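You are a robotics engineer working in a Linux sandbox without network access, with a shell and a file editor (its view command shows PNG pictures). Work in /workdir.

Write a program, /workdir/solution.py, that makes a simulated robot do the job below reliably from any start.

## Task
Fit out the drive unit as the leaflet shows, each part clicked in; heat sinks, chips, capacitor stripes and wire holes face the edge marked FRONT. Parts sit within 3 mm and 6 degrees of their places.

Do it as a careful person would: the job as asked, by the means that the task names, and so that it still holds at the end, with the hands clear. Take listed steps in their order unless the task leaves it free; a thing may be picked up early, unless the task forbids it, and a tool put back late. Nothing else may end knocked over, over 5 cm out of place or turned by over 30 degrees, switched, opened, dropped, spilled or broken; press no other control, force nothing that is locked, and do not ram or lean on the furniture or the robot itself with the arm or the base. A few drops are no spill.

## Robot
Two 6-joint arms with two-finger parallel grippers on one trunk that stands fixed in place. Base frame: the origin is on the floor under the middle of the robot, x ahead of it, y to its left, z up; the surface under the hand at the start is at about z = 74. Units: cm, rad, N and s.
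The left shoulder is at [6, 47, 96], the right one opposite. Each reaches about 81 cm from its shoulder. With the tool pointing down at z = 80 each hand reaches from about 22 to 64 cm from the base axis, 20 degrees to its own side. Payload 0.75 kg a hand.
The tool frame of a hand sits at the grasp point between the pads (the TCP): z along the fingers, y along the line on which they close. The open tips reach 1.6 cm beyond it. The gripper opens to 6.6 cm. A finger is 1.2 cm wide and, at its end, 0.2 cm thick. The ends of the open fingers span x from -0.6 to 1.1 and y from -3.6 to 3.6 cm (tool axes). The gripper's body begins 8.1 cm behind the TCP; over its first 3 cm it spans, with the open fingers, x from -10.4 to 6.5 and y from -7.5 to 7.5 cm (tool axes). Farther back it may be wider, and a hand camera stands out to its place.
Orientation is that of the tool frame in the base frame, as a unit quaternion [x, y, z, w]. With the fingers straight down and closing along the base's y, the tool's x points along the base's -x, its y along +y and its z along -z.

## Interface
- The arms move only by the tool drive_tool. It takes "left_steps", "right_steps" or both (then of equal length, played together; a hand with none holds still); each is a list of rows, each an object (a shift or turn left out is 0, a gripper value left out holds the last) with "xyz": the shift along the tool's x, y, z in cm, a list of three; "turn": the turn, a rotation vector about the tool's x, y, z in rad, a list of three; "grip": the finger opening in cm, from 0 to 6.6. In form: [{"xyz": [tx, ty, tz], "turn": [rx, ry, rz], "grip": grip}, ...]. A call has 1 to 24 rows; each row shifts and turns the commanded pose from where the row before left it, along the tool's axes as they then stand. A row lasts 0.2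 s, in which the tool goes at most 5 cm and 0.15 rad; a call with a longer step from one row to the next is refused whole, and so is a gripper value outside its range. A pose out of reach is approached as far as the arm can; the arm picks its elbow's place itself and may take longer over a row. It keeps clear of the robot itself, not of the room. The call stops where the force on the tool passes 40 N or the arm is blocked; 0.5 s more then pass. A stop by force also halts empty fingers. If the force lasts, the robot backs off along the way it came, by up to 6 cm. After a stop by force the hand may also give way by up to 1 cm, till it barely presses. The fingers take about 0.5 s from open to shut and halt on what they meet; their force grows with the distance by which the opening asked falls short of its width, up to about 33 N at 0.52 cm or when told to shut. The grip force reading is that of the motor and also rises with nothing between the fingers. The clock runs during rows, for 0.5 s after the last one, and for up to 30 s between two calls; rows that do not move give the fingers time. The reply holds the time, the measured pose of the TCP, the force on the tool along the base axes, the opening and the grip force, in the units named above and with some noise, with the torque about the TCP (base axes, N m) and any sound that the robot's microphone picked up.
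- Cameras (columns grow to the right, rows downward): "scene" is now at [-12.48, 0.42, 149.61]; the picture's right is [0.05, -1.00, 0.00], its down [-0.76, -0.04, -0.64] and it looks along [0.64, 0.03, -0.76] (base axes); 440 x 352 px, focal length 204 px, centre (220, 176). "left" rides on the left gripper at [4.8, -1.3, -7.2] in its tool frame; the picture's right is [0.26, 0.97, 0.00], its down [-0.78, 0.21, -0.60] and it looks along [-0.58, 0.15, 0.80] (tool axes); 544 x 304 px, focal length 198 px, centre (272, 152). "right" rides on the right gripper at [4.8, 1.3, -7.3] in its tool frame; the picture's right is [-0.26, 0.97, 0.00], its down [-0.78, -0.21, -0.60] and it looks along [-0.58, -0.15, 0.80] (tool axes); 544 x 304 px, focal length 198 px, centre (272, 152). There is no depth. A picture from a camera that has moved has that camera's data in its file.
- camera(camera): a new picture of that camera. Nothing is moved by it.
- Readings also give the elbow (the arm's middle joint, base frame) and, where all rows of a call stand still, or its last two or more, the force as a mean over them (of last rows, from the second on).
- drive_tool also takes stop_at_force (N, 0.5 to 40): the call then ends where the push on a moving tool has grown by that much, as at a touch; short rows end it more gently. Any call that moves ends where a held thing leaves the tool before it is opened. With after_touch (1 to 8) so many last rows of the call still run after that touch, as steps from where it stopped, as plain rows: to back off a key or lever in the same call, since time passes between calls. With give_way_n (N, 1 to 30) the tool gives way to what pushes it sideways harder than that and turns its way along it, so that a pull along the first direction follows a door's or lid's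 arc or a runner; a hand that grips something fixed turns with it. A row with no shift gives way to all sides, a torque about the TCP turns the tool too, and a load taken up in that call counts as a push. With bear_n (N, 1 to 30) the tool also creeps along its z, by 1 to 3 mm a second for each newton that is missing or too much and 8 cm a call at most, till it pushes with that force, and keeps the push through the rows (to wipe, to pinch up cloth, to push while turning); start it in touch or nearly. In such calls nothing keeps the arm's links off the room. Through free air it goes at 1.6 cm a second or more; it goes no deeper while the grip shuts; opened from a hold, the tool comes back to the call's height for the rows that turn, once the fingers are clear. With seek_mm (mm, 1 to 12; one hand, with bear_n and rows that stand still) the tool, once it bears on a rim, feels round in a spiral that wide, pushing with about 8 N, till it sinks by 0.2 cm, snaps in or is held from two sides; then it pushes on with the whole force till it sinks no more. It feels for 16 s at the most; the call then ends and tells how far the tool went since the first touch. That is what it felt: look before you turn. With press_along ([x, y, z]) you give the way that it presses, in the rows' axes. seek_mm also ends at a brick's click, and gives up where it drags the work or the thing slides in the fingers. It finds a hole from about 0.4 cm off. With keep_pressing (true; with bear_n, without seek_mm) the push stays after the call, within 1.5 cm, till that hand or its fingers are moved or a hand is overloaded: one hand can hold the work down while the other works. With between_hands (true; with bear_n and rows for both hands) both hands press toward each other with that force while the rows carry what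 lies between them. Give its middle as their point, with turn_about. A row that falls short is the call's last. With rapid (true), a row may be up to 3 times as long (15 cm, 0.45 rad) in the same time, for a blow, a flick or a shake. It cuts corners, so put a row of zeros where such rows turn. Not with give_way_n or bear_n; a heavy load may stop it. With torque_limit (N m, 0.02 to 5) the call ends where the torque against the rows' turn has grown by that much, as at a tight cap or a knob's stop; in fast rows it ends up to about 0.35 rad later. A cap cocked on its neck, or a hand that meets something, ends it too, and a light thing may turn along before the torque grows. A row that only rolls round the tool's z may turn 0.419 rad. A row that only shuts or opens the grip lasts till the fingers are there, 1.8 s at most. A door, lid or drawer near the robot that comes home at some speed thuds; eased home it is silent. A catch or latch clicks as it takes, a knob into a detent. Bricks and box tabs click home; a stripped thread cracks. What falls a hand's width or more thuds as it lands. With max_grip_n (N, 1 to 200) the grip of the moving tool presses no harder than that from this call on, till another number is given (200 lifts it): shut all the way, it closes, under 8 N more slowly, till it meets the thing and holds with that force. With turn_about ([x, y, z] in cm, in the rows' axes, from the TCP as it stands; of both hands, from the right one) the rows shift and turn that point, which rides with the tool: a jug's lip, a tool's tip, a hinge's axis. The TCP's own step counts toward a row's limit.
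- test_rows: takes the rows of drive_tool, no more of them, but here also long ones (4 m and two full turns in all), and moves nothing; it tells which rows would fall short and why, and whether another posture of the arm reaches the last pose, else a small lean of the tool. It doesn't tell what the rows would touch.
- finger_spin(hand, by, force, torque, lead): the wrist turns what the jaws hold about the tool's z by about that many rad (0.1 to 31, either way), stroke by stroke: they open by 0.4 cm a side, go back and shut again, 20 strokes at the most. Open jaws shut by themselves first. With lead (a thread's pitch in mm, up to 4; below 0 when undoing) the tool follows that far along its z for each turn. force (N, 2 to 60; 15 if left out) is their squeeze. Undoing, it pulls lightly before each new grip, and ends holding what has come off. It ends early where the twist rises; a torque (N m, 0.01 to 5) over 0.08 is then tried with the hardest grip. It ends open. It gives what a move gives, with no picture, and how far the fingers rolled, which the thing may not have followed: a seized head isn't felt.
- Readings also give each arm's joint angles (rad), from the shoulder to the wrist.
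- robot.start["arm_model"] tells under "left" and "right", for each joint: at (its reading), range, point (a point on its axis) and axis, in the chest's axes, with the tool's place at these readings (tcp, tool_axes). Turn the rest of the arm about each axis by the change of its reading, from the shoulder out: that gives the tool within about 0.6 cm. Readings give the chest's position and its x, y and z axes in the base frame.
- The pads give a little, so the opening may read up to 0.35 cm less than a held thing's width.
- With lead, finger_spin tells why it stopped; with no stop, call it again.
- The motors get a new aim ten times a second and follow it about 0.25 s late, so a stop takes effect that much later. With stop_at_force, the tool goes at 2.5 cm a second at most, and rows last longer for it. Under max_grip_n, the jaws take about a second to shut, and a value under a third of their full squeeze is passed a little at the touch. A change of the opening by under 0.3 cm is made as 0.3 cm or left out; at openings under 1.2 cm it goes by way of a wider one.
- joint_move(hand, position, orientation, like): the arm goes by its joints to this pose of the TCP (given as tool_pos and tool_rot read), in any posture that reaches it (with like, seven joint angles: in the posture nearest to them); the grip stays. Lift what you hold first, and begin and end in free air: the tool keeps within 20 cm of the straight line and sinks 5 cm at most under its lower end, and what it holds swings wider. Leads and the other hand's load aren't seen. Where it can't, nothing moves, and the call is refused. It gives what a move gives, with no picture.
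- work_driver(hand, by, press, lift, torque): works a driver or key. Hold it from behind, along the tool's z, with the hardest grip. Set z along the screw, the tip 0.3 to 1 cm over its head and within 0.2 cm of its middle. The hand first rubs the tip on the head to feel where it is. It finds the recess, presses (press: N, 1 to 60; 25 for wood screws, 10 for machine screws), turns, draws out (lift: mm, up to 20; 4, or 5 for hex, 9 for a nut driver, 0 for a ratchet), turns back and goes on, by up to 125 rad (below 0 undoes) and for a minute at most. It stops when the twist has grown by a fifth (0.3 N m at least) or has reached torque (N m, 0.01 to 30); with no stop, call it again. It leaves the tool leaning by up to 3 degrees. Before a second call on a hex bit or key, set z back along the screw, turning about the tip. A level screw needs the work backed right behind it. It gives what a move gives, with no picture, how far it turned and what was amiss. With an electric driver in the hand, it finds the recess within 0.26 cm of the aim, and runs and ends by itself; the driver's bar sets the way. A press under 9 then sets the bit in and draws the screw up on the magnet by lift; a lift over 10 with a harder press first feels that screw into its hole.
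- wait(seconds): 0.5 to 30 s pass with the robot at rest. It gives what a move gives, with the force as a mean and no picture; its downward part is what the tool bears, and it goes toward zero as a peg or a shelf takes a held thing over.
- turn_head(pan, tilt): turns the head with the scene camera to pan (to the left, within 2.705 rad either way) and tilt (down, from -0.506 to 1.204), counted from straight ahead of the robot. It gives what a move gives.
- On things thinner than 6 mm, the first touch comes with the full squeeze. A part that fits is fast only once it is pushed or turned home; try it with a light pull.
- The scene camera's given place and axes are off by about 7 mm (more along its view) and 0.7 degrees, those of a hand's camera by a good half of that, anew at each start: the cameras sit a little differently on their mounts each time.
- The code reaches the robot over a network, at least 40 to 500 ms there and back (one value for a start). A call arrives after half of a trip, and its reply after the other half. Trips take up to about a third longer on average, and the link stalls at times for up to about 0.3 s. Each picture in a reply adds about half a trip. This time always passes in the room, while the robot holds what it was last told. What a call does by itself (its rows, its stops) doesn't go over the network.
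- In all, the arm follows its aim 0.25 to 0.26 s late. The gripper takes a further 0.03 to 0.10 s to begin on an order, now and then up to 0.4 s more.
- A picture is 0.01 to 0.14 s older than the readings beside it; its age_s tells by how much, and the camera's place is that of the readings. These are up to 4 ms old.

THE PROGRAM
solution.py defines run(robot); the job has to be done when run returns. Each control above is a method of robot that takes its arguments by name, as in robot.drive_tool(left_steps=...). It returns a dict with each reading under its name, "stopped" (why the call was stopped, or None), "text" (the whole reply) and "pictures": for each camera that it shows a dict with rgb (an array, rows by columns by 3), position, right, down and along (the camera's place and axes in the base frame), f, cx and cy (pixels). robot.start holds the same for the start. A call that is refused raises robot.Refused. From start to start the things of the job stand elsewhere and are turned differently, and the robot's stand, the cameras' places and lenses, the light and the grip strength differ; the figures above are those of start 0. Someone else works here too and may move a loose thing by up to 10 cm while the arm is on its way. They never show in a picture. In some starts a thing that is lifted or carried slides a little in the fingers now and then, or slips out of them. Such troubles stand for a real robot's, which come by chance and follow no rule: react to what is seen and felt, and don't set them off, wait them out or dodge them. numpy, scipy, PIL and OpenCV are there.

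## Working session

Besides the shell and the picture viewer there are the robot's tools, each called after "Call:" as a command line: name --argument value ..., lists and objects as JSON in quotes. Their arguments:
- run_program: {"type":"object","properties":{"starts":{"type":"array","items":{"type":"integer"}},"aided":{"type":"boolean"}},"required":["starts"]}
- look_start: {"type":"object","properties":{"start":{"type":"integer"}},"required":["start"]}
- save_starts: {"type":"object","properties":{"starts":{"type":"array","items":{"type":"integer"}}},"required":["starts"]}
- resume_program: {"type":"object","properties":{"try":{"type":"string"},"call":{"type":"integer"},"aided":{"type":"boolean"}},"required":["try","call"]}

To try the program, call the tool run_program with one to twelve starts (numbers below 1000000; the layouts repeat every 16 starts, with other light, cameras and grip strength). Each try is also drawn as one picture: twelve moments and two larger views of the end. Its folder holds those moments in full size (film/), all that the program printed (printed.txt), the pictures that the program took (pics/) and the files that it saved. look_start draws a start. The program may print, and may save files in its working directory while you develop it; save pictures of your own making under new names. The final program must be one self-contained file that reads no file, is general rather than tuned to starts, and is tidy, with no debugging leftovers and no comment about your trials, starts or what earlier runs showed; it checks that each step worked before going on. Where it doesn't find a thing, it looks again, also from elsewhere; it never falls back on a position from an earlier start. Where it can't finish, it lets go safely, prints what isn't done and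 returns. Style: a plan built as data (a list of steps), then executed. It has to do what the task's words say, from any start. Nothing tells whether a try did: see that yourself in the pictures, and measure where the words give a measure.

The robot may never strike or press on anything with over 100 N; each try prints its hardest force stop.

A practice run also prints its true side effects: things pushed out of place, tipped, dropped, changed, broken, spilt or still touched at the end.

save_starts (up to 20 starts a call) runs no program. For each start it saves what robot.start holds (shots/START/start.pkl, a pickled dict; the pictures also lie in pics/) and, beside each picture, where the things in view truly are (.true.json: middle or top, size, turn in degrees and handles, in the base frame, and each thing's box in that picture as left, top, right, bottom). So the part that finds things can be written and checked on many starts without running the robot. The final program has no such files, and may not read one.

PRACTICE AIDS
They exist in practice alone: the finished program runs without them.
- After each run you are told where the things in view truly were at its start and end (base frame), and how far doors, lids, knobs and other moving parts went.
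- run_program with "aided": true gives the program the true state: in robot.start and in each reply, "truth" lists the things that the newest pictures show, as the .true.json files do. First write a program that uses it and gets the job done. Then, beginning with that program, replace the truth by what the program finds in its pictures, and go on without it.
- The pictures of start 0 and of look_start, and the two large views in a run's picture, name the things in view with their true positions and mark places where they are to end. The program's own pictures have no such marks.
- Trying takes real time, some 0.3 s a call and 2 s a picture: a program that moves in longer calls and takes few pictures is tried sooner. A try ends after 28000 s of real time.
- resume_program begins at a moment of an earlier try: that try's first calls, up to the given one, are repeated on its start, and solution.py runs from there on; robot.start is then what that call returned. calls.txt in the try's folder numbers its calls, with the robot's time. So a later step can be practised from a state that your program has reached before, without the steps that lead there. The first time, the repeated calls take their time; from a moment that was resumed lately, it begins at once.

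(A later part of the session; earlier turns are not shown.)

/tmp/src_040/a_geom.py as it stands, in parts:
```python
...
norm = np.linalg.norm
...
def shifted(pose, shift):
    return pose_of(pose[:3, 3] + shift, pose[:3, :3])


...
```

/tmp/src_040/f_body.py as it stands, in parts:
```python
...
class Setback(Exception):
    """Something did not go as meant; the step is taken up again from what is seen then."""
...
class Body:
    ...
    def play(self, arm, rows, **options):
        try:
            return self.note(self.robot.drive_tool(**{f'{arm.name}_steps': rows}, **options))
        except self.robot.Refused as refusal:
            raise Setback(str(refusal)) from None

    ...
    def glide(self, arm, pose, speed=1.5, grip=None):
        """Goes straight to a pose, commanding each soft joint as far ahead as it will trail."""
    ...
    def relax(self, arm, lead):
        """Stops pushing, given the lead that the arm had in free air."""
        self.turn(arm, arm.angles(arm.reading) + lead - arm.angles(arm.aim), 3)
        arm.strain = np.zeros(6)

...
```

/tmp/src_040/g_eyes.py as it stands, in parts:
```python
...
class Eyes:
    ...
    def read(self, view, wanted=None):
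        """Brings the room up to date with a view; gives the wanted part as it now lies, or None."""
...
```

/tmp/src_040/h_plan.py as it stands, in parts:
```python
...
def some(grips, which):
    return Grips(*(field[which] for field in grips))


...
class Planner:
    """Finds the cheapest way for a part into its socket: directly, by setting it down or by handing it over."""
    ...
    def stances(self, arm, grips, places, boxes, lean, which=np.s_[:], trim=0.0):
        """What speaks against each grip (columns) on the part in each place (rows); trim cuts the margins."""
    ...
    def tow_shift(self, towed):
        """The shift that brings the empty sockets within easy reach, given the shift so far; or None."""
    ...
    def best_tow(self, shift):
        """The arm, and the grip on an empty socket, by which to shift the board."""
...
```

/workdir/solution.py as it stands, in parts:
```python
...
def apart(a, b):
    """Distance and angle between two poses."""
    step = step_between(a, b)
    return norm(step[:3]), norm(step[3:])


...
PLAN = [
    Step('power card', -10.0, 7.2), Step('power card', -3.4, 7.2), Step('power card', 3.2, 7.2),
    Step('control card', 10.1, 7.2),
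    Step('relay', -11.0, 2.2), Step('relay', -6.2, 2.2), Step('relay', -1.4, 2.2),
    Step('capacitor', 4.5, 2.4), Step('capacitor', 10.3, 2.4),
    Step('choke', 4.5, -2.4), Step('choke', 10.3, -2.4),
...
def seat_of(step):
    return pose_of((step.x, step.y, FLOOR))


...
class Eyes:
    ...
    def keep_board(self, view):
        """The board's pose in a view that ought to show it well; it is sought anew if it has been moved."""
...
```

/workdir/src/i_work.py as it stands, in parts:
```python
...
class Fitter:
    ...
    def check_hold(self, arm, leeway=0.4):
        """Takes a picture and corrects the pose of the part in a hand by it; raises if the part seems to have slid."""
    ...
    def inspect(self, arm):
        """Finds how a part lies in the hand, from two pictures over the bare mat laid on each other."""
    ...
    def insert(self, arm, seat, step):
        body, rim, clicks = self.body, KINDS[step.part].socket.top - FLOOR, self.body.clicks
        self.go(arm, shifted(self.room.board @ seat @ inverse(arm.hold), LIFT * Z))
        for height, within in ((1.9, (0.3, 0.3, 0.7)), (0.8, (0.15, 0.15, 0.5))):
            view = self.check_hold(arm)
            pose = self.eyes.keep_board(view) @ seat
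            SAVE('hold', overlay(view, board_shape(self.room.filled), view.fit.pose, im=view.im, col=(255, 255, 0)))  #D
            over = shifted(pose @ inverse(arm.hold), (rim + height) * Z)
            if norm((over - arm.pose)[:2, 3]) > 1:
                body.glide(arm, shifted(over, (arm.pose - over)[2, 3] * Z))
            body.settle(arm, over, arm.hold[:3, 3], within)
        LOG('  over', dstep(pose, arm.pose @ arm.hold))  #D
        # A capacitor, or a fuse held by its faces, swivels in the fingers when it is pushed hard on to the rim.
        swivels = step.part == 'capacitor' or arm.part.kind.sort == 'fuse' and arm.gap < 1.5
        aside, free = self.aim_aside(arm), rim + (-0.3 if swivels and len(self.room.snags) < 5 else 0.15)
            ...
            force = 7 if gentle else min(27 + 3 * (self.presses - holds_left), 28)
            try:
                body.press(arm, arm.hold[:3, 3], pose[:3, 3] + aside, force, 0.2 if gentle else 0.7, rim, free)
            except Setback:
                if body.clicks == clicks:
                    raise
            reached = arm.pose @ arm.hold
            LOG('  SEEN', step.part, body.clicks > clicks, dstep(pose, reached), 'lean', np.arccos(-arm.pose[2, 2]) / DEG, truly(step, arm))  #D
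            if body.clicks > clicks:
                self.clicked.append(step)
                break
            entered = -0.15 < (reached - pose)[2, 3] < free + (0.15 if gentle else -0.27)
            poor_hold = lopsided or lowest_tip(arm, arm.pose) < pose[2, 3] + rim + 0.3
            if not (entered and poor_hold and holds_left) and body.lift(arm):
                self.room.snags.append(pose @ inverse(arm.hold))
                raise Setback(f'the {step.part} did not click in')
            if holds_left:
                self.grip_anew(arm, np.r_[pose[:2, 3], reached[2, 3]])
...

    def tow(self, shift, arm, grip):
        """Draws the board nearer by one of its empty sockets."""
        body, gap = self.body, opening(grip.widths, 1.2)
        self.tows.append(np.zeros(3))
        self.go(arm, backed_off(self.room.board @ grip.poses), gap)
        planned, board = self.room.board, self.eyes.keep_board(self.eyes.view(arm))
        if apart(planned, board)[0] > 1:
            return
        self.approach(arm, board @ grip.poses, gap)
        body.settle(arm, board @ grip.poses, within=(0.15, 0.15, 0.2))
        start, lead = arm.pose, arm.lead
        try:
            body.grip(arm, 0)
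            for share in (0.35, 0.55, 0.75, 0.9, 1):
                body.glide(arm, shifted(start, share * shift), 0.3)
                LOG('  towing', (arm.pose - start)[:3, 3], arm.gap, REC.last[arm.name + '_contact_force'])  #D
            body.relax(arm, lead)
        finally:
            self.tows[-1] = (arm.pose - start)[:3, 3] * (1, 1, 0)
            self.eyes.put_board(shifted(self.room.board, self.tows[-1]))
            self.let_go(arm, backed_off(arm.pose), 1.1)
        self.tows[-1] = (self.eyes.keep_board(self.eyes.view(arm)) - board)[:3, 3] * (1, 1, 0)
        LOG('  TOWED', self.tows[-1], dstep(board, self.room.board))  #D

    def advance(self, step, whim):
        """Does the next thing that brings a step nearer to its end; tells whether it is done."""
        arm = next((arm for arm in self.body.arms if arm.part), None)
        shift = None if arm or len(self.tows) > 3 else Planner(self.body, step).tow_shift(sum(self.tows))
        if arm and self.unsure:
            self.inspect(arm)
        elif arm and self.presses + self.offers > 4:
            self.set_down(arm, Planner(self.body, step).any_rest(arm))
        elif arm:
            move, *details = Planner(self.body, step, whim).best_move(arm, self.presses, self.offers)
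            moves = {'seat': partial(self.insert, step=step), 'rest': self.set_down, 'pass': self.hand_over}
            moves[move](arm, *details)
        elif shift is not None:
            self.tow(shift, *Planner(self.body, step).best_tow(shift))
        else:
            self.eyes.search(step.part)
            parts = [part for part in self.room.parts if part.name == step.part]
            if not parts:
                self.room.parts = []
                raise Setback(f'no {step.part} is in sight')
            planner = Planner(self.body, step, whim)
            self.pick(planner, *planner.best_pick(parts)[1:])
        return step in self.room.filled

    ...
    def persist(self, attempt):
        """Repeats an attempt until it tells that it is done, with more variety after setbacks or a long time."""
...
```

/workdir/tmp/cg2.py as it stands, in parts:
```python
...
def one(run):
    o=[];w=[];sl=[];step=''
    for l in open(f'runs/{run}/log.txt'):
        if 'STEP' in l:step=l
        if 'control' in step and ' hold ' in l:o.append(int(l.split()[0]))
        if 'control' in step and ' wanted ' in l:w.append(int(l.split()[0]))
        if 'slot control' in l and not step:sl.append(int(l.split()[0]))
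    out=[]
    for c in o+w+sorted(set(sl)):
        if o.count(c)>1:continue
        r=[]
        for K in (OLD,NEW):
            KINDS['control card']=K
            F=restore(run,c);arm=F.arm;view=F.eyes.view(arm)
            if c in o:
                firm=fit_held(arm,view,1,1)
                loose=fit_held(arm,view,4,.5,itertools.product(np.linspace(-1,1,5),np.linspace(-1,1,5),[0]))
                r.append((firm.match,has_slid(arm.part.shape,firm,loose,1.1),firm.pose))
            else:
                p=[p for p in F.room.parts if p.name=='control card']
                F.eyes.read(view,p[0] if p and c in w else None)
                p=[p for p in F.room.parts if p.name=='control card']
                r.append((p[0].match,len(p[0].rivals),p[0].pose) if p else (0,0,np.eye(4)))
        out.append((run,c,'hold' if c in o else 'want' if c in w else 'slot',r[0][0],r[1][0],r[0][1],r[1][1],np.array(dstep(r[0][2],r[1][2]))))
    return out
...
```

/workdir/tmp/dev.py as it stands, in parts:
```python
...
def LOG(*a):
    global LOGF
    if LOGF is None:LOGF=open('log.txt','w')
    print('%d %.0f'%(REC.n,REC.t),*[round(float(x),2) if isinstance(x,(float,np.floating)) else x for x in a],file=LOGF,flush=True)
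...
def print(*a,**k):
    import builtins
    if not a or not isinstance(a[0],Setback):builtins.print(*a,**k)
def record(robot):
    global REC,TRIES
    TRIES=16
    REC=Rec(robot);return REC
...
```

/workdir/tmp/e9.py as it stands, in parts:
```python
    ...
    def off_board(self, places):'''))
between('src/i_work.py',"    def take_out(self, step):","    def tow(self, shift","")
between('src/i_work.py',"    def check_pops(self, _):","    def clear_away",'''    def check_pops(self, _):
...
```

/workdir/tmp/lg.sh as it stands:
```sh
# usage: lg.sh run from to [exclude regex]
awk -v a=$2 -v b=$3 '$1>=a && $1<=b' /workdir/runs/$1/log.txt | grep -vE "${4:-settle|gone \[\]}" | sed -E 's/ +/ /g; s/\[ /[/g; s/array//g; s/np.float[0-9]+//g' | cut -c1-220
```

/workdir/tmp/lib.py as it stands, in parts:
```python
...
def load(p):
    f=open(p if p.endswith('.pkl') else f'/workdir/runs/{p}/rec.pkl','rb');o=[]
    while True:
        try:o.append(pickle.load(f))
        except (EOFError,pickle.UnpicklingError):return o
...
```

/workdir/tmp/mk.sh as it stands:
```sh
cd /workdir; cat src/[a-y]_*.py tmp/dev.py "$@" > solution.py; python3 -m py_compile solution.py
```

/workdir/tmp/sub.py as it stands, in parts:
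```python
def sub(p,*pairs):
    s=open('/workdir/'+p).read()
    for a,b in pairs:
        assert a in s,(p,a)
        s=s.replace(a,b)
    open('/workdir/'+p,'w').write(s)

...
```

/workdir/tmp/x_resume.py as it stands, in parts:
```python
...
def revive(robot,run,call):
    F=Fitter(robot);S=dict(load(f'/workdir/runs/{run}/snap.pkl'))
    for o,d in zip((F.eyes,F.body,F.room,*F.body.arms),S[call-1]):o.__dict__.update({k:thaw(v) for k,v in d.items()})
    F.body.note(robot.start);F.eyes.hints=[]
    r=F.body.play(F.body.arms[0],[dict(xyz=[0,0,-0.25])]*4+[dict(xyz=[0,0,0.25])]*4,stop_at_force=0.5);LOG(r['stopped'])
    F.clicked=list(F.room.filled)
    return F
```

```bash
cd /workdir && sed -n 58,135p src/d_arm.py; sed -n 136,172p src/f_body.py; cat > tmp/t205.py <<'E'
exec(open('/workdir/tmp/lib.py').read())
np.set_printoptions(precision=3,suppress=True,linewidth=200)
R=load('042_start205')
for i in range(70,91):
    n,a,r=R[i][:3]
    rows=a.get('left_steps')
    Rm=Rotation.from_quat(r['left_tool_rot']).as_matrix() if 'left_tool_rot' in r else None
    if rows:print(i,round(r['time'],1),len(rows),'cmd',Rm@np.sum([x['xyz'] for x in rows if 'xyz' in x]+[[0,0,0]],0),'pos',r['left_tool_pos'],'F',r['left_contact_force'],np.array(r['left_joint angles'])[[1,3,5]])
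    else:print(i,n)
E
python3 tmp/t205.py; python3 tmp/pm.py 042_start205 70 205 6 .5
```

```text
    def links(self, joints):
        """Elbow, wrist and tool pose for joint angles."""
        waist, upper, bend, roll, pitch, spin = np.moveaxis(joints, -1, 0)
        base = turns(2, waist)
        fore = base @ turns(1, upper + bend)
        rot = fore @ turns(2, roll) @ turns(1, pitch) @ turns(2, spin)
        elbow = self.shoulder + UPPER_ARM * (base @ turns(1, upper))[..., 2]
        wrist = elbow + FOREARM * fore[..., 2]
        return elbow, wrist, poses_of(wrist + HAND * rot[..., 2], rot)

    def angles(self, poses):
        """Joint angles of a faultless arm for tool poses; out of reach, the elbow is straight."""
        wrist = poses[..., :3, 3] - HAND * poses[..., :3, 2] - self.shoulder
        span = norm(wrist, axis=-1)
        waist = np.arctan2(wrist[..., 1], wrist[..., 0])
        bend = np.arccos(np.clip((span ** 2 - UPPER_ARM ** 2 - FOREARM ** 2) / (2 * UPPER_ARM * FOREARM), -1, 1))
        upper = np.arccos(wrist[..., 2] / span) - np.arctan2(FOREARM * np.sin(bend), UPPER_ARM + FOREARM * np.cos(bend))
        rest = np.swapaxes(turns(2, waist) @ turns(1, upper + bend), -1, -2) @ poses[..., :3, :3]
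        return np.stack([waist, upper, bend, np.arctan2(rest[..., 1, 2], rest[..., 0, 2]),
                         np.arccos(rest[..., 2, 2].clip(-1, 1)), np.arctan2(rest[..., 2, 1], -rest[..., 2, 0])], -1)

    def joints_for(self, poses):
        """True joint angles for true tool poses."""
        return self.angles(pose_of(-self.errors[6:9]) @ poses @ inverse(stepped(np.eye(4), self.errors[9:])))

    def counted(self, joints):
        """The pose that the motors count at true joint angles."""
        return self.links(joints - self.errors[:6])[2]

    def truly(self, reading, errors=None):
        errors = self.errors if errors is None else errors
        return stepped(shifted(self.links(self.angles(reading) + errors[:6])[2], errors[6:9]), errors[9:])

    @property
    def pose(self):
        return self.truly(self.reading)

    @property
    def joints(self):
        return self.angles(self.reading) + self.errors[:6]

    @property
    def lead(self):
        """How far the joints are commanded ahead of their readings, beyond their play."""
        return self.angles(self.aim) - self.angles(self.reading) - self.strain

    def slopes(self, point):
        """How a point of the hand moves with each joint."""
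        places = self.links(self.joints + 1e-4 * np.eye(7, 6, -1))[2][:, :3] @ np.r_[point, 1]
        return (places[1:] - places[0]).T / 1e-4

    def change_for(self, point, shift):
        """Joint changes that shift a point of the hand a little and spare the joints with much friction."""
        slopes = self.slopes(point)[:len(shift)]
        shares = slopes * (1, len(shift) - 2, 0, 0.3, 1, 0)
        return np.linalg.solve(shares @ slopes.T + 2 * np.eye(len(shift)), shift) @ shares

    def fingers(self, view, mount=None):
        quads = carry(inverse(self.mount if mount is None else mount), hand_shape(self.gap).quads)
        return (view.draw(quads)[0] > 0).astype('f')

    def find_mount(self, views):
        """Finds where the camera sits on the gripper from the outline of the fingers in several views."""
        images = [blur(view.rgb.astype('f'), 0.6) for view in views]
        lit = [(a.max(2) > 125) | ((a.max(2) - a.min(2) > 24) & (a.max(2) > 80)) for a in images]
        dark = cv2.morphologyEx((np.mean(lit, 0) < 0.2).astype('f'), cv2.MORPH_OPEN, np.ones((3, 3)))
        weights = np.zeros((views[0].height // 2, views[0].width // 2), 'f')
        weights[:120] = shrink(grow(self.fingers(views[0]), 16), 2)[:120]
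        weights[:, 70:200] *= 2.5
        prior, step = 3 / np.repeat((0.3, 0.005), 3) ** 2, np.zeros(6)
        for sigma in (6, 6, 4, 3, 2, 2, 1.2, 1.2, 1.2):
            drawn, *others = (blur(shrink(self.fingers(views[0], stepped(self.mount, step + d)), 2), sigma).ravel()
                              for d in np.eye(7, 6, -1) * np.repeat((0.04, 0.004), 3))
            slopes = (np.array(others) - drawn) / np.repeat((0.04, 0.004), 3)[:, None]
            miss = blur(shrink(dark, 2), sigma).ravel() - drawn
            weighted = slopes * weights.ravel() / (1 + (miss / 0.3) ** 2)
            step += np.linalg.solve(weighted @ slopes.T + np.diag(prior), weighted @ miss - prior * step)
        self.mount = stepped(self.mount, step)
        return self.drive(arm, list(arm.links(np.array(aims))[2]), grip)

    def nudge(self, arm, change):
        """Turns joints a little, taking up their play first."""
        strain = np.clip(arm.strain + 8 * change, -PLAY, PLAY)
        return self.turn(arm, change + (strain - arm.strain) * (1, 0.75, 0, 1, 1, 1))

    def turn(self, arm, change, rows=1):
        joints = arm.angles(arm.aim) + np.linspace(0, change, rows + 1)[1:]
        return self.drive(arm, list(arm.links(joints)[2]))

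    def relax(self, arm, lead):
        """Stops pushing, given the lead that the arm had in free air."""
        self.turn(arm, arm.angles(arm.reading) + lead - arm.angles(arm.aim), 3)
        arm.strain = np.zeros(6)

    def settle(self, arm, pose, point=TIP, within=(0.1, 0.1, 0.12), moves=8):
        """Brings a point of the hand to where it would be at a pose, or as low as it gets without pushing."""
        lead, free = arm.lead, max(arm.push, 2.5)
        for move in range(moves):
            miss = carry(pose, point) - carry(arm.pose, point)
            off = miss / within / max(1, 0.4 * move)
            LOG('  settle', miss, dstep(arm.pose, pose)[3:])  #D
            if norm(miss / (0.4, 0.4, 0.9)) > 1 or apart(arm.pose, pose)[1] > 2 * DEG:
                self.glide(arm, pose, 1.0)
            elif norm(off[:2]) > 1 or abs(off[2]) > 1:
                self.nudge(arm, arm.change_for(point, miss if abs(off[2]) > 1 else miss[:2]))
            else:
                break
            above = (carry(arm.pose, point) - carry(pose, point))[2]
            if arm.push > free + 4.5:
                LOG('  touch', arm.push, above)  #D
                self.relax(arm, lead)
                pose = shifted(pose, np.clip(above + 0.08, 0.08, 0.8) * Z)
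        if norm((carry(pose, point) - carry(arm.pose, point)) / np.add(within, (0.5, 0.5, 0.9))) > 1:
            raise Setback(f'the {arm.name} hand does not get to its place')

70 camera
71 118.1 5 cmd [ 2.153 -1.2    0.027] pos [59.27, 8.54, 88.12] F [-7.0, 4.1, 1.0] [1.182 0.283 1.401]
72 120.1 7 cmd [ 0.035  0.019 -1.522] pos [58.99, 8.68, 83.76] F [17.3, -9.4, -2.4] [1.166 0.456 1.281]
73 121.4 4 cmd [ 0.547 -0.198  1.715] pos [59.5, 8.4, 85.56] F [-3.0, 1.3, -3.5] [1.143 0.447 1.271]
74 122.8 4 cmd [-0.64   0.405 -2.725] pos [59.22, 8.49, 84.87] F [6.8, -4.5, 0.9] [1.147 0.463 1.271]
75 camera
76 125.0 4 cmd [ 0.257  0.058 -1.104] pos [59.48, 8.4, 84.56] F [-15.1, 8.2, 1.8] [1.18  0.407 1.288]
77 125.8 1 cmd [ 0.055  0.135 -0.803] pos [59.53, 8.65, 83.75] F [-14.1, 7.0, 0.6] [1.196 0.4   1.29 ]
78 126.6 1 cmd [-0.274 -0.394  0.024] pos [59.58, 8.51, 83.75] F [-14.3, 7.4, 0.5] [1.199 0.393 1.288]
79 127.5 2 cmd [-0.168 -0.004 -0.351] pos [59.38, 8.5, 83.34] F [-14.6, 6.4, 0.9] [1.201 0.403 1.286]
80 128.5 2 cmd [ 0.046 -0.022 -0.208] pos [59.37, 8.48, 83.31] F [-7.4, 4.8, 1.9] [1.203 0.401 1.286]
81 129.5 2 cmd [ 0.086  0.102 -0.217] pos [59.37, 8.53, 82.99] F [-11.1, 6.7, 0.5] [1.206 0.405 1.281]
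82 130.5 2 cmd [-0.024 -0.149 -0.203] pos [59.46, 8.52, 82.87] F [-14.1, 8.7, 1.8] [1.211 0.396 1.281]
83 131.5 2 cmd [-0.027 -0.032 -0.22 ] pos [59.48, 8.51, 82.86] F [-2.0, 2.5, 2.7] [1.213 0.394 1.283]
84 132.4 2 cmd [-0.073 -0.    -0.26 ] pos [59.51, 8.48, 82.83] F [-18.9, 10.9, 2.8] [1.225 0.368 1.295]
85 133.4 2 cmd [-0.077 -0.014 -0.235] pos [59.55, 8.46, 82.54] F [6.2, 1.6, 8.3] [1.229 0.374 1.286]
86 134.4 2 cmd [ 0.005 -0.009 -0.28 ] pos [59.56, 8.47, 82.17] F [8.0, -1.3, 7.7] [1.229 0.387 1.274]
87 135.4 2 cmd [ 0.022 -0.017 -0.281] pos [59.57, 8.47, 82.02] F [10.8, -0.5, 11.1] [1.223 0.4   1.264]
88 136.6 3 cmd [0.292 0.192 1.337] pos [59.7, 8.34, 83.5] F [-11.0, 5.2, 2.5] [1.225 0.349 1.299]
89 camera
90 138.0 1 cmd [0. 0. 0.] pos [59.42, 8.4, 82.12] F [-4.0, 2.1, 0.6] [1.229 0.387 1.276]
17
```

View /workdir/tmp/a.png

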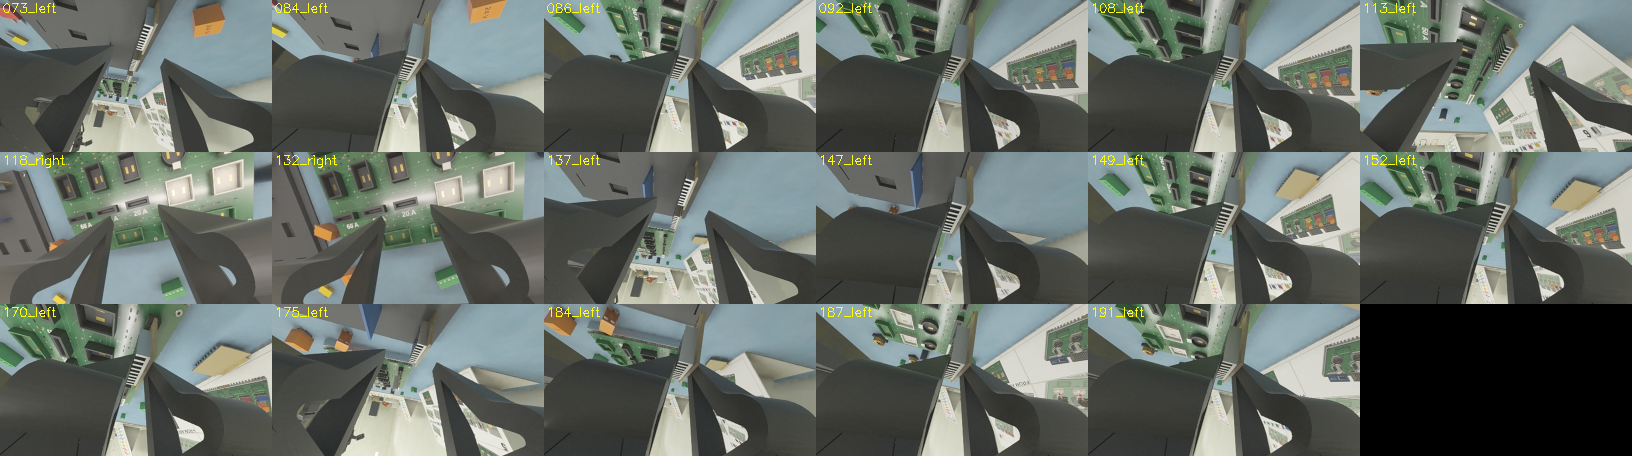

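```bash
cd /workdir && grep -l "heard: pop\|heard:.*pop" runs/*/log.txt; grep -n "^PLAY" -B1 src/*.py; sed -n 45,70p src/f_body.py; grep -n "def glide" -A28 src/f_body.py; cat > tmp/t205b.py <<'E'
exec(open('/workdir/tmp/lib.py').read())
np.set_printoptions(precision=2,suppress=True,linewidth=200)
out=[]
for d in sorted(glob.glob('/workdir/runs/042_*')):
    R=load(d+'/rec.pkl')
    for l in open(d+'/log.txt'):
        if 'SEEN' in l and ' True ' in l:
            i=int(l.split()[0])
            while R[i][0]!='drive_tool':i-=1
            h='left' if R[i][1].get('left_steps') else 'right'
            r=R[i][2];Rm=Rotation.from_quat(r[h+'_tool_rot']).as_matrix()
            cmd=Rm@np.sum([x['xyz'] for x in R[i][1][h+'_steps']],0)
            j=i+1
            while R[j][0]!='drive_tool':j+=1
            z=lambda k:R[k][2][h+'_tool_pos'][2]
            out.append((cmd[2],z(i)-z(i-1),z(j)-z(i),R[i-1][2][h+'_contact_force'][2],r[h+'_contact_force'][2],R[j][2][h+'_contact_force'][2],r[h+'_joint angles'][3],norm(np.subtract(R[j][2][h+'_tool_pos'],r[h+'_tool_pos'])[:2])))
o=np.array(out);print(len(o),'cmd rise afteropen Fpress Frelax Fopen elbow sideways');print(np.percentile(o,[0,2,10,50,90,98,100],axis=0));print(o[np.argsort(-o[:,1])[:8]]);print(o[np.argsort(o[:,4])[:6]])
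E
python3 tmp/t205b.py
```

```text
runs/021_start63/log.txt
runs/042_start205/log.txt
src/d_arm.py-9-# How far each joint trails its command.
src/d_arm.py:10:PLAY = np.array([0.0021, 0.016, 0.0065, 0.0025, 0.0025, 0.002])
    def drive(self, arm, aims, grip=None):
        """Plays commanded poses, one to a row."""
        for first in range(0, len(aims), 24):
            poses = [arm.aim, *aims[first:first + 24]]
            steps = [step_between(a, b).tolist() for a, b in zip(poses, poses[1:])]
            rows = [dict(xyz=step[:3], turn=step[3:]) for step in steps]
            if grip is not None and first == 0:
                rows[0]['grip'] = float(grip)
            reply = self.play(arm, rows)
            if reply['stopped']:
                raise Setback(reply['stopped'])
            if 'out of reach' in reply['text']:
                # A stop makes the commanded pose known again.
                arm.aim = arm.reading
                self.play(arm, [dict(xyz=[0, 0, -0.25])] * 4 + [dict(xyz=[0, 0, 0.25])] * 4, stop_at_force=0.5)
                raise Setback(f'the {arm.name} arm fell short')
            arm.aim = poses[-1]
            for change in np.diff(arm.angles(np.array(poses)), axis=0):
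                arm.strain = np.clip(arm.strain + change, -PLAY, PLAY)
        return reply

    def grip(self, arm, gap, rows=1):
        return self.drive(arm, [arm.aim] * rows, gap)

    def line(self, start, end, speed):
        step = step_between(start, end)
127:    def glide(self, arm, pose, speed=1.5, grip=None):
128-        """Goes straight to a pose, commanding each soft joint as far ahead as it will trail."""
129-        poses = [arm.reading] + self.line(arm.reading, arm.counted(arm.joints_for(pose)), speed)
130-        joints = arm.angles(np.array(poses))
131-        lead, strain, aims = arm.lead, arm.strain, []
132-        for before, after in zip(joints, joints[1:]):
133-            change = after - before
134-            strain = np.clip(strain + np.where(np.abs(change) > 0.001, 12 * change, 0), -PLAY, PLAY)
135-            aims += [before + lead + strain] * (not aims) + [after + lead + strain]
136-        return self.drive(arm, list(arm.links(np.array(aims))[2]), grip)
137-
138-    def nudge(self, arm, change):
139-        """Turns joints a little, taking up their play first."""
140-        strain = np.clip(arm.strain + 8 * change, -PLAY, PLAY)
141-        return self.turn(arm, change + (strain - arm.strain) * (1, 0.75, 0, 1, 1, 1))
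142-
143-    def turn(self, arm, change, rows=1):
144-        joints = arm.angles(arm.aim) + np.linspace(0, change, rows + 1)[1:]
145-        return self.drive(arm, list(arm.links(joints)[2]))
146-
147-    def relax(self, arm, lead):
148-        """Stops pushing, given the lead that the arm had in free air."""
149-        self.turn(arm, arm.angles(arm.reading) + lead - arm.angles(arm.aim), 3)
150-        arm.strain = np.zeros(6)
151-
152-    def settle(self, arm, pose, point=TIP, within=(0.1, 0.1, 0.12), moves=8):
153-        """Brings a point of the hand to where it would be at a pose, or as low as it gets without pushing."""
154-        lead, free = arm.lead, max(arm.push, 2.5)
155-        for move in range(moves):
201 cmd rise afteropen Fpress Frelax Fopen elbow sideways
[[ 1.34 -0.03 -1.38  7.7  -8.7  -2.7   0.35  0.  ]
 [ 2.24 -0.03 -0.24 11.1  -6.1  -2.    0.63  0.  ]
 [ 2.52 -0.01 -0.08 14.6  -3.5  -1.2   0.7   0.01]
 [ 3.36  0.02  0.   18.1   0.6  -0.2   0.95  0.06]
 [ 4.41  0.04  0.06 21.5   4.7   1.    1.55  0.16]
 [ 5.15  0.07  0.27 24.2   6.8   1.5   1.76  0.25]
 [ 6.01  1.48  0.5  25.3   7.5   1.7   2.02  0.36]]
[[ 1.34  1.48 -1.38 11.1   2.5   0.6   0.35  0.29]
 [ 3.79  0.12  0.13 17.9  -8.7  -1.1   0.93  0.09]
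 [ 6.01  0.11  0.27 18.8  -8.   -0.8   0.74  0.19]
 [ 3.09  0.07  0.   18.1  -4.4   0.2   0.92  0.14]
 [ 4.78  0.07 -0.25 19.   -3.4   0.    0.73  0.13]
 [ 3.8   0.07  0.   14.8  -6.1  -2.3   0.84  0.01]
 [ 4.42  0.07 -0.01 20.8  -4.7  -0.2   0.83  0.25]
 [ 4.71  0.06  0.02 23.3  -0.6  -1.4   0.83  0.  ]]
[[ 3.79  0.12  0.13 17.9  -8.7  -1.1   0.93  0.09]
 [ 6.01  0.11  0.27 18.8  -8.   -0.8   0.74  0.19]
 [ 3.78 -0.01  0.04  7.7  -6.5  -2.6   0.82  0.04]
 [ 3.7   0.02  0.01 17.8  -6.2  -0.2   0.78  0.07]
 [ 3.8   0.07  0.   14.8  -6.1  -2.3   0.84  0.01]
 [ 3.59  0.02 -0.24 17.5  -6.   -1.7   0.64  0.19]]
```

```bash
cd /workdir && sed -n 288,330p src/h_plan.py; grep -n "EASY_REACH\b.*=\|MOST_TOW.*=" -B1 src/*.py; grep -n "def park" -A12 src/f_body.py; grep -n "def put" -A10 src/e_room.py;  grep -n "def add" -A8 src/e_room.py; cat tmp/x_pop.py tmp/x_resume.py | head -70; for f in runs/0[23]*/log.txt runs/042*/log.txt; do awk -v f=$f '/ board /{gsub(/[\[\]]/,""); if($1>45 && $4>0.55 && ($6*$6+$7*$7)>2) print f,$1,$4,$6,$7,$11} /drive unit is not/{print f,$0}' $f; done | head -30; ls runs/0[234]*/log.txt | wc -l
```

```text
    def best_tow(self, shift):
        """The arm, and the grip on an empty socket, by which to shift the board."""
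        sockets = [(step, KINDS[step.part].socket) for step in PLAN if step not in self.room.filled]
        grips = grips_for([(line, (step.x, step.y, socket.top - 0.3), width, 2 * (3.9 - socket.top))
                           for step, socket in sockets for line, width in zip((X, Y), socket.outer) if width < 4])
        lever = np.abs(grips.poses[:, :3, 3] @ self.room.board[:3, :3].T @ np.cross(shift, Z)) / norm(shift)
        costs = np.vstack([self.stances(arm, grips, self.room.board[None], self.boxes, 2.5) for arm in self.body.arms])
        which, grip = np.unravel_index((costs + grips.costs + 0.7 * lever).argmin(), costs.shape)
        LOG(' tow', shift, which, costs[which, grip], lever[grip], gname(grips, grip))  #D
        return self.body.arms[which], some(grips, grip)

    def any_rest(self, arm):
        """A pose in which the held part touches the mat at a free spot, with the fingers pointing down."""
        spot = min(self.rests[:, :3, 3], key=lambda spot: abs(norm(spot[:2] - arm.shoulder[:2]) - 42))
        pose = pose_of(spot, DOWN @ arm.hold[:3, :3])
        return shifted(pose, (TABLE - carry(pose, self.kind.shape.quads)[..., 2].min()) * Z)

    def meeting(self, giver, given, taken):
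        """A pose of the part in which both hands reach their grips, or None."""
        chance, taker, count = self.body.chance, self.body.other(giver), 9000
        boxes, places = self.boxes + [CLUTTER], chance.uniform((26, -24, 81), (50, 24, 96), (count, 3))
        poses = poses_of(places, Rotation.from_quat(chance.normal(size=(count, 4))).as_matrix())
        for spread in (1, 0.4, 0):
            costs = np.zeros(len(poses))
            for back, (arm, grip) in itertools.product((0, BACK_OFF), ((giver, given), (taker, taken))):
                hands = poses @ grip.poses @ pose_of(-back * Z)
                joints = arm.joints_for(hands)
                able = slack(joints) > 0.05
                poses, hands, joints = poses[able], hands[able], joints[able]
                balls = np.concatenate([placed(hands, hand_balls(arm.side, 3, np.s_[:17])), link_balls(arm, joints)], 1)
                costs = (costs[able] + squeeze(slack(joints), 0, 0.4, 1) + 0.03 * (joints[:, [3, 5]] ** 2).sum(1)
                         + squeeze(clearance(boxes, balls, 4), 2, 4, 0.5))
            middles = poses[:, :3, :3] @ self.kind.shape.middle + poses[:, :3, 3]
            costs += (0.05 * (middles[:, 2] - TABLE) + 0.06 * (30 - middles[:, 0]).clip(0)
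                      + 0.2 * (4 - self.room.off_board(middles)).clip(0, 6)
                      + squeeze(clearance(boxes, placed(poses, part_balls(self.kind.shape))), 2, 3, 0.5))
            if not np.isfinite(costs).any():
                return None
            best = poses[np.argsort(costs)[:10]]
            nudges = chance.normal(0, spread, (80, 1, 6)) * (np.arange(80) > 0)[:, None, None]
            rots = Rotation.from_rotvec(0.2 * nudges[:, 0, 3:]).as_matrix()
            poses = (best @ poses_of(3 * nudges[..., :3], rots[:, None])).reshape(-1, 4, 4)
src/h_plan.py-9-# A board with a socket beyond the easy reach of both arms is drawn nearer, by so much at most.
src/h_plan.py:10:EASY_REACH, MOST_TOW = 69.0, 3.6
233:    def park(self, arm, grip=None):
234-        pose = pose_of((33, 46 * arm.side, 97), DOWN)
235-        if apart(arm.pose, pose)[0] > 5:
236-            self.travel(arm, pose, grip)
237-
238-
191:    def put(self, name, pose):
192-        """Lists a part that has been left at a pose."""
193-        part = self.lying(name, pose)
194-        part.score, part.rivals = 1.0, [part]
195-        self.add(part)
196-        return part
197-
198-    def off_board(self, places):
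199-        """How far places lie beside the board."""
200-        return distances(box_of(self.board, (-14, -10, -50), (14, 10, 50)), places)
201-
179:    def add(self, part):
180-        """Lists a part as resting on its support, and keeps how much lower it was seen."""
181-        corners = carry(part.pose, part.shape.quads.reshape(-1, 3))
182-        floors = np.minimum(self.heights(corners), self.heights(0.6 * corners + 0.4 * part.middle))
183-        sunk = (floors - corners[:, 2]).max()
184-        if part.kind.sort == 'card' and part.pose[2, 2] > 0.9:
185-            sunk = TABLE + SLOT_FLOOR - part.pose[2, 3]
186-        part.sunk = sunk if abs(sunk) < 1.2 else 0.0
187-        for rival in part.rivals:
def run(robot):
    robot=record(robot);f=revive(robot,'021_start63',288)
    f.body.pops=[carry(f.room.board,(7.5,7.2,8))]
    f.persist(f.check_pops)
    for _ in range(1):
        step = next((step for step in PLAN if step not in f.room.filled), None);LOG('STEP',step)
        f.persist(partial(f.advance,step))
    LOG('END')
def load(p):
    f=open(p,'rb');o=[]
    while True:
        try:o.append(pickle.load(f))
        except (EOFError,pickle.UnpicklingError):return o
def thaw(t):
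    if t[0]=='Part':
        d={k:thaw(v) for k,v in t[1].items()};p=Part(d['name'],d['pose'],d['info']);p.__dict__.update(d)
        for r in t[2]:
            q=p
            if r:q=Part(*r[:3]);q.score=r[3]
            p.rivals.append(q)
        return p
    if t[0] in('Box','Step'):return globals()[t[0]](*t[1])
    if t[0] in('list','tuple'):return (list if t[0]=='list' else tuple)(thaw(x) for x in t[1])
    return t[1]
def revive(robot,run,call):
    F=Fitter(robot);S=dict(load(f'/workdir/runs/{run}/snap.pkl'))
    for o,d in zip((F.eyes,F.body,F.room,*F.body.arms),S[call-1]):o.__dict__.update({k:thaw(v) for k,v in d.items()})
    F.body.note(robot.start);F.eyes.hints=[]
    r=F.body.play(F.body.arms[0],[dict(xyz=[0,0,-0.25])]*4+[dict(xyz=[0,0,0.25])]*4,stop_at_force=0.5);LOG(r['stopped'])
    F.clicked=list(F.room.filled)
    return F
runs/021_start52/log.txt 585 810 SETBACK the drive unit is not where it was
runs/021_start52/log.txt 647 899 SETBACK the drive unit is not where it was
runs/021_start52/log.txt 652 911 SETBACK the drive unit is not where it was
runs/021_start52/log.txt 657 923 SETBACK the drive unit is not where it was
runs/021_start52/log.txt 662 935 SETBACK the drive unit is not where it was
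runs/021_start52/log.txt 667 947 SETBACK the drive unit is not where it was
runs/021_start52/log.txt 672 960 SETBACK the drive unit is not where it was
runs/021_start52/log.txt 677 972 SETBACK the drive unit is not where it was
runs/021_start52/log.txt 682 984 SETBACK the drive unit is not where it was
runs/021_start52/log.txt 687 996 SETBACK the drive unit is not where it was
runs/021_start52/log.txt 692 1009 SETBACK the drive unit is not where it was
runs/029_start117/log.txt 77 0.72 0.5 1.78 -0.85
runs/032_start156/log.txt 72 0.79 -0.52 1.78 -0.18
runs/035_start165/log.txt 80 0.73 1.43 0.12 -0.24
runs/035_start165/log.txt 288 0.73 -1.67 0.06 -0.19
runs/042_start205/log.txt 70 0.77 1.47 2.71 2.15
109
```

```bash
cd /workdir && PYTHONPATH=tmp python3 - <<'E'
from sub import sub
sub('src/f_body.py',("""                break
        self.relax(arm, lead)

    def lift""","""                break
        # Once a part has popped out, the hand stays leaning on it a little.
        self.relax(arm, lead + arm.strain * bool(self.pops))

    def lift"""))
sub('src/e_room.py',("""    def off_board(self, places):""","""    def standing_in(self, step):
        \"\"\"The parts for a step that stand loose in its socket.\"\"\"
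        seat = self.board @ seat_of(step)
        return [part for part in self.parts if part.name == step.part and apart(part.pose, seat)[0] < 2]

    def off_board(self, places):"""))
sub('src/h_plan.py',('"""The arm, and the grip on an empty socket,','"""The free arm, and the grip on an empty socket,'),
("""        costs = np.vstack([self.stances(arm, grips, self.room.board[None], self.boxes, 2.5) for arm in self.body.arms])
""","""        arms = [arm for arm in self.body.arms if not arm.part]
        costs = np.vstack([self.stances(arm, grips, self.room.board[None], self.boxes, 2.5) for arm in arms])
"""),("return self.body.arms[which], some(grips, grip)","return arms[which], some(grips, grip)"))
sub('src/i_work.py',("""            view = self.check_hold(arm)
            pose = self.eyes.keep_board(view) @ seat
""","""            planned, view = self.room.board, self.check_hold(arm)
            pose = self.eyes.keep_board(view) @ seat
            if apart(planned, self.room.board)[0] > 1 and self.tow_shift(step) is not None:
                raise Setback('the drive unit has been moved beyond easy reach')
"""),
("""            if body.clicks > clicks:
                self.clicked""","""            popped = body.pops and (reached - pose)[2, 3] > 0.6
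            if body.clicks > clicks and not popped:
                self.clicked"""),
("""    def tow(self, shift, arm, grip):""","""    def tow_shift(self, step):
        \"\"\"The shift to give the board now, or None; a part that stands loose in its socket would topple.\"\"\"
        if len(self.tows) > 3 or self.room.standing_in(step):
            return None
        return Planner(self.body, step).tow_shift(sum(self.tows))

    def tow(self, shift, arm, grip):"""),
("""        shift = None if arm or len(self.tows) > 3 else Planner(self.body, step).tow_shift(sum(self.tows))
        if arm and self.unsure:
            self.inspect(arm)
""","""        shift = self.tow_shift(step)
        if arm and self.unsure:
            self.inspect(arm)
        elif shift is not None:
            self.tow(shift, *Planner(self.body, step).best_tow(shift))
"""),
("""            moves[move](arm, *details)
        elif shift is not None:
            self.tow(shift, *Planner(self.body, step).best_tow(shift))
""","""            moves[move](arm, *details)
"""),
("""            parts = [part for part in self.room.parts if part.name == step.part]
            if not parts:""","""            parts = self.room.standing_in(step) or [part for part in self.room.parts if part.name == step.part]
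            if not parts:"""))
E
cat > tmp/x_205.py <<'E'
def run(robot):
    robot=record(robot);f=revive(robot,'042_start205',70)
    for _ in range(1):
        step = next((step for step in PLAN if step not in f.room.filled), None);LOG('STEP',step)
        f.persist(partial(f.advance,step));f.persist(f.check_pops)
    LOG('END',f.room.filled)
E
sh tmp/mk.sh tmp/x_resume.py tmp/x_205.py
```

```text
(no output)
```

Call:
resume_program --try "042_start205" --call 69 --aided true

```text
start 205: the program ran to its end; ended at 185 s after 44 calls; force stops 0; side effects: none; picture: runs/043_start205/film.png
truly, at the start (base frame, cm): drive unit middle [50.9, -1.0, 76.0], turned -88.0 degrees; power card middle [57.5, 37.0, 77.0], turned -90.0 degrees; power card middle [57.5, 30.0, 77.0], turned -90.0 degrees; power card middle [57.5, 23.0, 77.0], turned -90.0 degrees; control card middle [52.0, 27.0, 77.0], turned -90.0 degrees; relay middle [64.5, 39.3, 75.8], turned -55.0 degrees; relay middle [45.0, 15.4, 75.4], turned 149.0 degrees; relay middle [35.9, 12.4, 75.8], turned -170.0 degrees; capacitor middle [51.7, -19.5, 76.0], turned 113.0 degrees; capacitor middle [56.3, -29.2, 76.0], turned -40.0 degrees; choke middle [38.6, -19.2, 75.2], turned 109.0 degrees; choke middle [47.2, -26.3, 75.2], turned -67.0 degrees; blue fuse middle [32.2, 44.3, 74.4], turned 154.0 degrees; red fuse middle [34.9, 30.0, 74.4], turned -175.0 degrees; yellow fuse middle [30.5, 22.9, 74.4], turned 41.0 degrees; three-way terminal block middle [63.3, -37.6, 75.3], turned -97.0 degrees
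truly, at the end (base frame, cm): drive unit middle [50.7, -1.5, 76.0], turned -87.0 degrees; power card middle [56.6, 8.8, 79.2], turned -87.0 degrees; power card middle [57.5, 30.0, 77.0], turned -90.0 degrees; power card middle [57.5, 23.0, 77.0], turned -90.0 degrees; control card middle [52.0, 27.0, 77.0], turned -90.0 degrees; relay middle [64.5, 39.3, 75.8], turned -55.0 degrees; relay middle [45.0, 15.4, 75.4], turned 149.0 degrees; relay middle [35.9, 12.4, 75.8], turned -170.0 degrees; capacitor middle [51.7, -19.5, 76.0], turned 113.0 degrees; capacitor middle [56.3, -29.2, 76.0], turned -40.0 degrees; choke middle [38.6, -19.2, 75.2], turned 109.0 degrees; choke middle [47.2, -26.3, 75.2], turned -67.0 degrees; blue fuse middle [32.2, 44.3, 74.4], turned 154.0 degrees; red fuse middle [34.9, 30.0, 74.4], turned -175.0 degrees; yellow fuse middle [30.5, 22.9, 74.4], turned 41.0 degrees; three-way terminal block middle [63.3, -37.6, 75.3], turned -97.0 degrees
```

```bash
cd /workdir; sh tmp/lg.sh 043_start205 0 200 'settle|gone \[\]|hold firm|press'
```

```text
1 119 << ["stopped in row 2 (left hand): the force on the tool changed by as much as was asked; the commanded pose now lies on the row's line, as far along as the tool got"]
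1 119 stopped in row 2 (left hand): the force on the tool changed by as much as was asked; the commanded pose now lies on the row's line, as far along as the tool got
1 119 STEP Step(part='power card', x=-10.0, y=7.2)
1 119 move 0 0.94 0
3 120 board 0.45 6.18 [0.01 -0.05 -0.16 -0.01 0.36 0.59]
3 120 board 0.78 7.23 [1.49 2.7 0.1 0.54 -0.26 2.13]
3 120 SETBACK the drive unit has been moved beyond easy reach
3 120 tow [-3.38 1.23 0. ] 0 1.12 0.06 close[1. 0. 0.] along[0. 0.38 -0.92] tip[-1.4 -2.3 3. ]
7 131 board 0.75 4.36 [0.28 0.15 -0.02 -0.15 -0.55 -0.11]
11 138 towing [-0.12 -0.04 -0.02] 3.36 [20.5, 16.6, -3.3]
12 141 towing [-1.16 -0.19 0.01] 3.38 [22.7, 12.8, -2.8]
13 143 towing [-2.18 0.21 0.02] 3.38 [7.0, -9.6, -5.3]
14 145 towing [-2.91 0.85 0.04] 3.38 [7.9, -6.9, 3.0]
15 147 towing [-3. 0.92 0.04] 3.38 [17.8, 2.1, 2.5]
19 151 board 0.74 1.65 [0.11 0.05 -0.07 -0.13 -0.17 -1.29]
19 151 TOWED [-2.92 0.93 -0. ] [-1.19 -2.82 0.02 0.04 0.23 -1.16]
19 151 move 0 0.91 0
23 162 board 0.81 1.53 [0.01 -0.05 0.05 -0.25 -0.18 -0.13]
25 165 board 0.75 2.42 [0.02 -0.05 0. -0.33 0.16 -0.12]
27 168 over [-0.04 0.04 1.33 0.03 -0.01 0.02]
39 179 << ['heard: snap']
42 182 SEEN power card True [0. 0.03 -0.02 0.02 -0.11 0.29] lean 29.78 [('true', ([0.02, -0.77, 0. ]), 0.0, 0)]
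44 185 END (Step(part='power card', x=-10.0, y=7.2),)
```

```bash
cd /workdir && cat > tmp/x_205.py <<'E'
def run(robot):
    late=robot.start['time']>130
    robot=record(robot);f=revive(robot,'042_start205',93 if late else 70)
    if late:f.persist(f.check_pops)
    else:
        f.tows=[np.zeros(3)]*4;old=f.body.relax
        def relax(arm,lead):
            old(arm,lead)
            for _ in range(6):
                if f.body.clicks and not f.body.pops:f.body.glide(arm,shifted(arm.pose,1.3*Z))
        f.body.relax=relax
    for _ in range(1):
        step = next((step for step in PLAN if step not in f.room.filled), None);LOG('STEP',step)
        f.persist(partial(f.advance,step));f.persist(f.check_pops)
    LOG('END',f.room.filled)
E
sh tmp/mk.sh tmp/x_resume.py tmp/x_205.py
```

```text
(no output)
```

Call:
resume_program --try "042_start205" --call 69 --aided true

```text
start 205: the program crashed; ended at 120 s after 2 calls; force stops 0; side effects: dv power0 is still touched; picture: runs/044_start205/film.png
truly, at the start (base frame, cm): drive unit middle [50.9, -1.0, 76.0], turned -88.0 degrees; power card middle [57.5, 37.0, 77.0], turned -90.0 degrees; power card middle [57.5, 30.0, 77.0], turned -90.0 degrees; power card middle [57.5, 23.0, 77.0], turned -90.0 degrees; control card middle [52.0, 27.0, 77.0], turned -90.0 degrees; relay middle [64.5, 39.3, 75.8], turned -55.0 degrees; relay middle [45.0, 15.4, 75.4], turned 149.0 degrees; relay middle [35.9, 12.4, 75.8], turned -170.0 degrees; capacitor middle [51.7, -19.5, 76.0], turned 113.0 degrees; capacitor middle [56.3, -29.2, 76.0], turned -40.0 degrees; choke middle [38.6, -19.2, 75.2], turned 109.0 degrees; choke middle [47.2, -26.3, 75.2], turned -67.0 degrees; blue fuse middle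 [32.2, 44.3, 74.4], turned 154.0 degrees; red fuse middle [34.9, 30.0, 74.4], turned -175.0 degrees; yellow fuse middle [30.5, 22.9, 74.4], turned 41.0 degrees; three-way terminal block middle [63.3, -37.6, 75.3], turned -97.0 degrees
truly, at the end (base frame, cm): drive unit middle [53.6, -2.4, 76.0], turned -86.0 degrees; power card middle [57.0, 9.4, 85.2], turned -87.0 degrees; power card middle [57.5, 30.0, 77.0], turned -90.0 degrees; power card middle [57.5, 23.0, 77.0], turned -90.0 degrees; control card middle [52.0, 27.0, 77.0], turned -90.0 degrees; relay middle [64.5, 39.3, 75.8], turned -55.0 degrees; relay middle [45.0, 15.4, 75.4], turned 149.0 degrees; relay middle [35.9, 12.4, 75.8], turned -170.0 degrees; capacitor middle [51.7, -19.5, 76.0], turned 113.0 degrees; capacitor middle [56.3, -29.2, 76.0], turned -40.0 degrees; choke middle [38.6, -19.2, 75.2], turned 109.0 degrees; choke middle [47.2, -26.3, 75.2], turned -67.0 degrees; blue fuse middle [32.2, 44.3, 74.4], turned 154.0 degrees; red fuse middle [34.9, 30.0, 74.4], turned -175.0 degrees; yellow fuse middle [30.5, 22.9, 74.4], turned 41.0 degrees; three-way terminal block middle [63.3, -37.6, 75.3], turned -97.0 degrees
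Traceback (most recent call last):
  File "solution.py", line 2661, in run
    f.persist(partial(f.advance,step));f.persist(f.check_pops)
    ~~~~~~~~~^^^^^^^^^^^^^^^^^^^^^^^^^
  File "solution.py", line 2520, in persist
    if attempt(0.4 * max(setbacks, count / 3 - 2)):
       ~~~~~~~^^^^^^^^^^^^^^^^^^^^^^^^^^^^^^^^^^^^
  File "solution.py", line 2488, in advance
    moves[move](arm, *details)
    ~~~~~~~~~~~^^^^^^^^^^^^^^^
  File "solution.py", line 2404, in insert
    planned, view = self.room.board, self.check_hold(arm)
                                     ~~~~~~~~~~~~~~~^^^^^
  File "solution.py", line 2269, in check_hold
    view, up = self.view_held(arm), arm.pose[2, :3]
               ~~~~~~~~~~~~~~^^^^^
  File "solution.py", line 2265, in view_held
    return self.eyes.view(arm)
           ~~~~~~~~~~~~~~^^^^^
  File "solution.py", line 1471, in view
    SNAP(self)  #D
    ~~~~^^^^^^
  File "solution.py", line 2624, in SNAP
    pickle.dump((REC.n,[{k:freeze(v) for k,v in o.__dict__.items() if k not in('body','robot','room','arms')} for o in (eyes,b,b.room,*b.arms)]),SNAPF);SNAPF.flush()
    ~~~~~~~~~~~^^^^^^^^^^^^^^^^^^^^^^^^^^^^^^^^^^^^^^^^^^^^^^^^^^^^^^^^^^^^^^^^^^^^^^^^^^^^^^^^^^^^^^^^^^^^^^^^^^^^^^^^^^^^^^^^^^^^^^^^^^^^^^^^^^^^^^^^
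AttributeError: Can't get local object 'run.<locals>.relax'
```

Call:
resume_program --try "042_start205" --call 92 --aided true

```text
start 205: the program ran to its end; ended at 232 s after 58 calls; force stops 0; side effects: none; picture: runs/045_start205/film.png
truly, at the start (base frame, cm): drive unit middle [50.9, -1.0, 76.0], turned -88.0 degrees; power card middle [57.5, 37.0, 77.0], turned -90.0 degrees; power card middle [57.5, 30.0, 77.0], turned -90.0 degrees; power card middle [57.5, 23.0, 77.0], turned -90.0 degrees; control card middle [52.0, 27.0, 77.0], turned -90.0 degrees; relay middle [64.5, 39.3, 75.8], turned -55.0 degrees; relay middle [45.0, 15.4, 75.4], turned 149.0 degrees; relay middle [35.9, 12.4, 75.8], turned -170.0 degrees; capacitor middle [51.7, -19.5, 76.0], turned 113.0 degrees; capacitor middle [56.3, -29.2, 76.0], turned -40.0 degrees; choke middle [38.6, -19.2, 75.2], turned 109.0 degrees; choke middle [47.2, -26.3, 75.2], turned -67.0 degrees; blue fuse middle [32.2, 44.3, 74.4], turned 154.0 degrees; red fuse middle [34.9, 30.0, 74.4], turned -175.0 degrees; yellow fuse middle [30.5, 22.9, 74.4], turned 41.0 degrees; three-way terminal block middle [63.3, -37.6, 75.3], turned -97.0 degrees
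truly, at the end (base frame, cm): drive unit middle [50.5, -1.4, 76.0], turned -87.0 degrees; power card middle [56.4, 9.0, 79.2], turned -86.0 degrees; power card middle [57.5, 30.0, 77.0], turned -90.0 degrees; power card middle [57.5, 23.0, 77.0], turned -90.0 degrees; control card middle [52.0, 27.0, 77.0], turned -90.0 degrees; relay middle [64.5, 39.3, 75.8], turned -55.0 degrees; relay middle [45.0, 15.4, 75.4], turned 149.0 degrees; relay middle [35.9, 12.4, 75.8], turned -170.0 degrees; capacitor middle [51.7, -19.5, 76.0], turned 113.0 degrees; capacitor middle [56.3, -29.2, 76.0], turned -40.0 degrees; choke middle [38.6, -19.2, 75.2], turned 109.0 degrees; choke middle [47.2, -26.3, 75.2], turned -67.0 degrees; blue fuse middle [32.2, 44.3, 74.4], turned 154.0 degrees; red fuse middle [34.9, 30.0, 74.4], turned -175.0 degrees; yellow fuse middle [30.5, 22.9, 74.4], turned 41.0 degrees; three-way terminal block middle [63.3, -37.6, 75.3], turned -97.0 degrees
```

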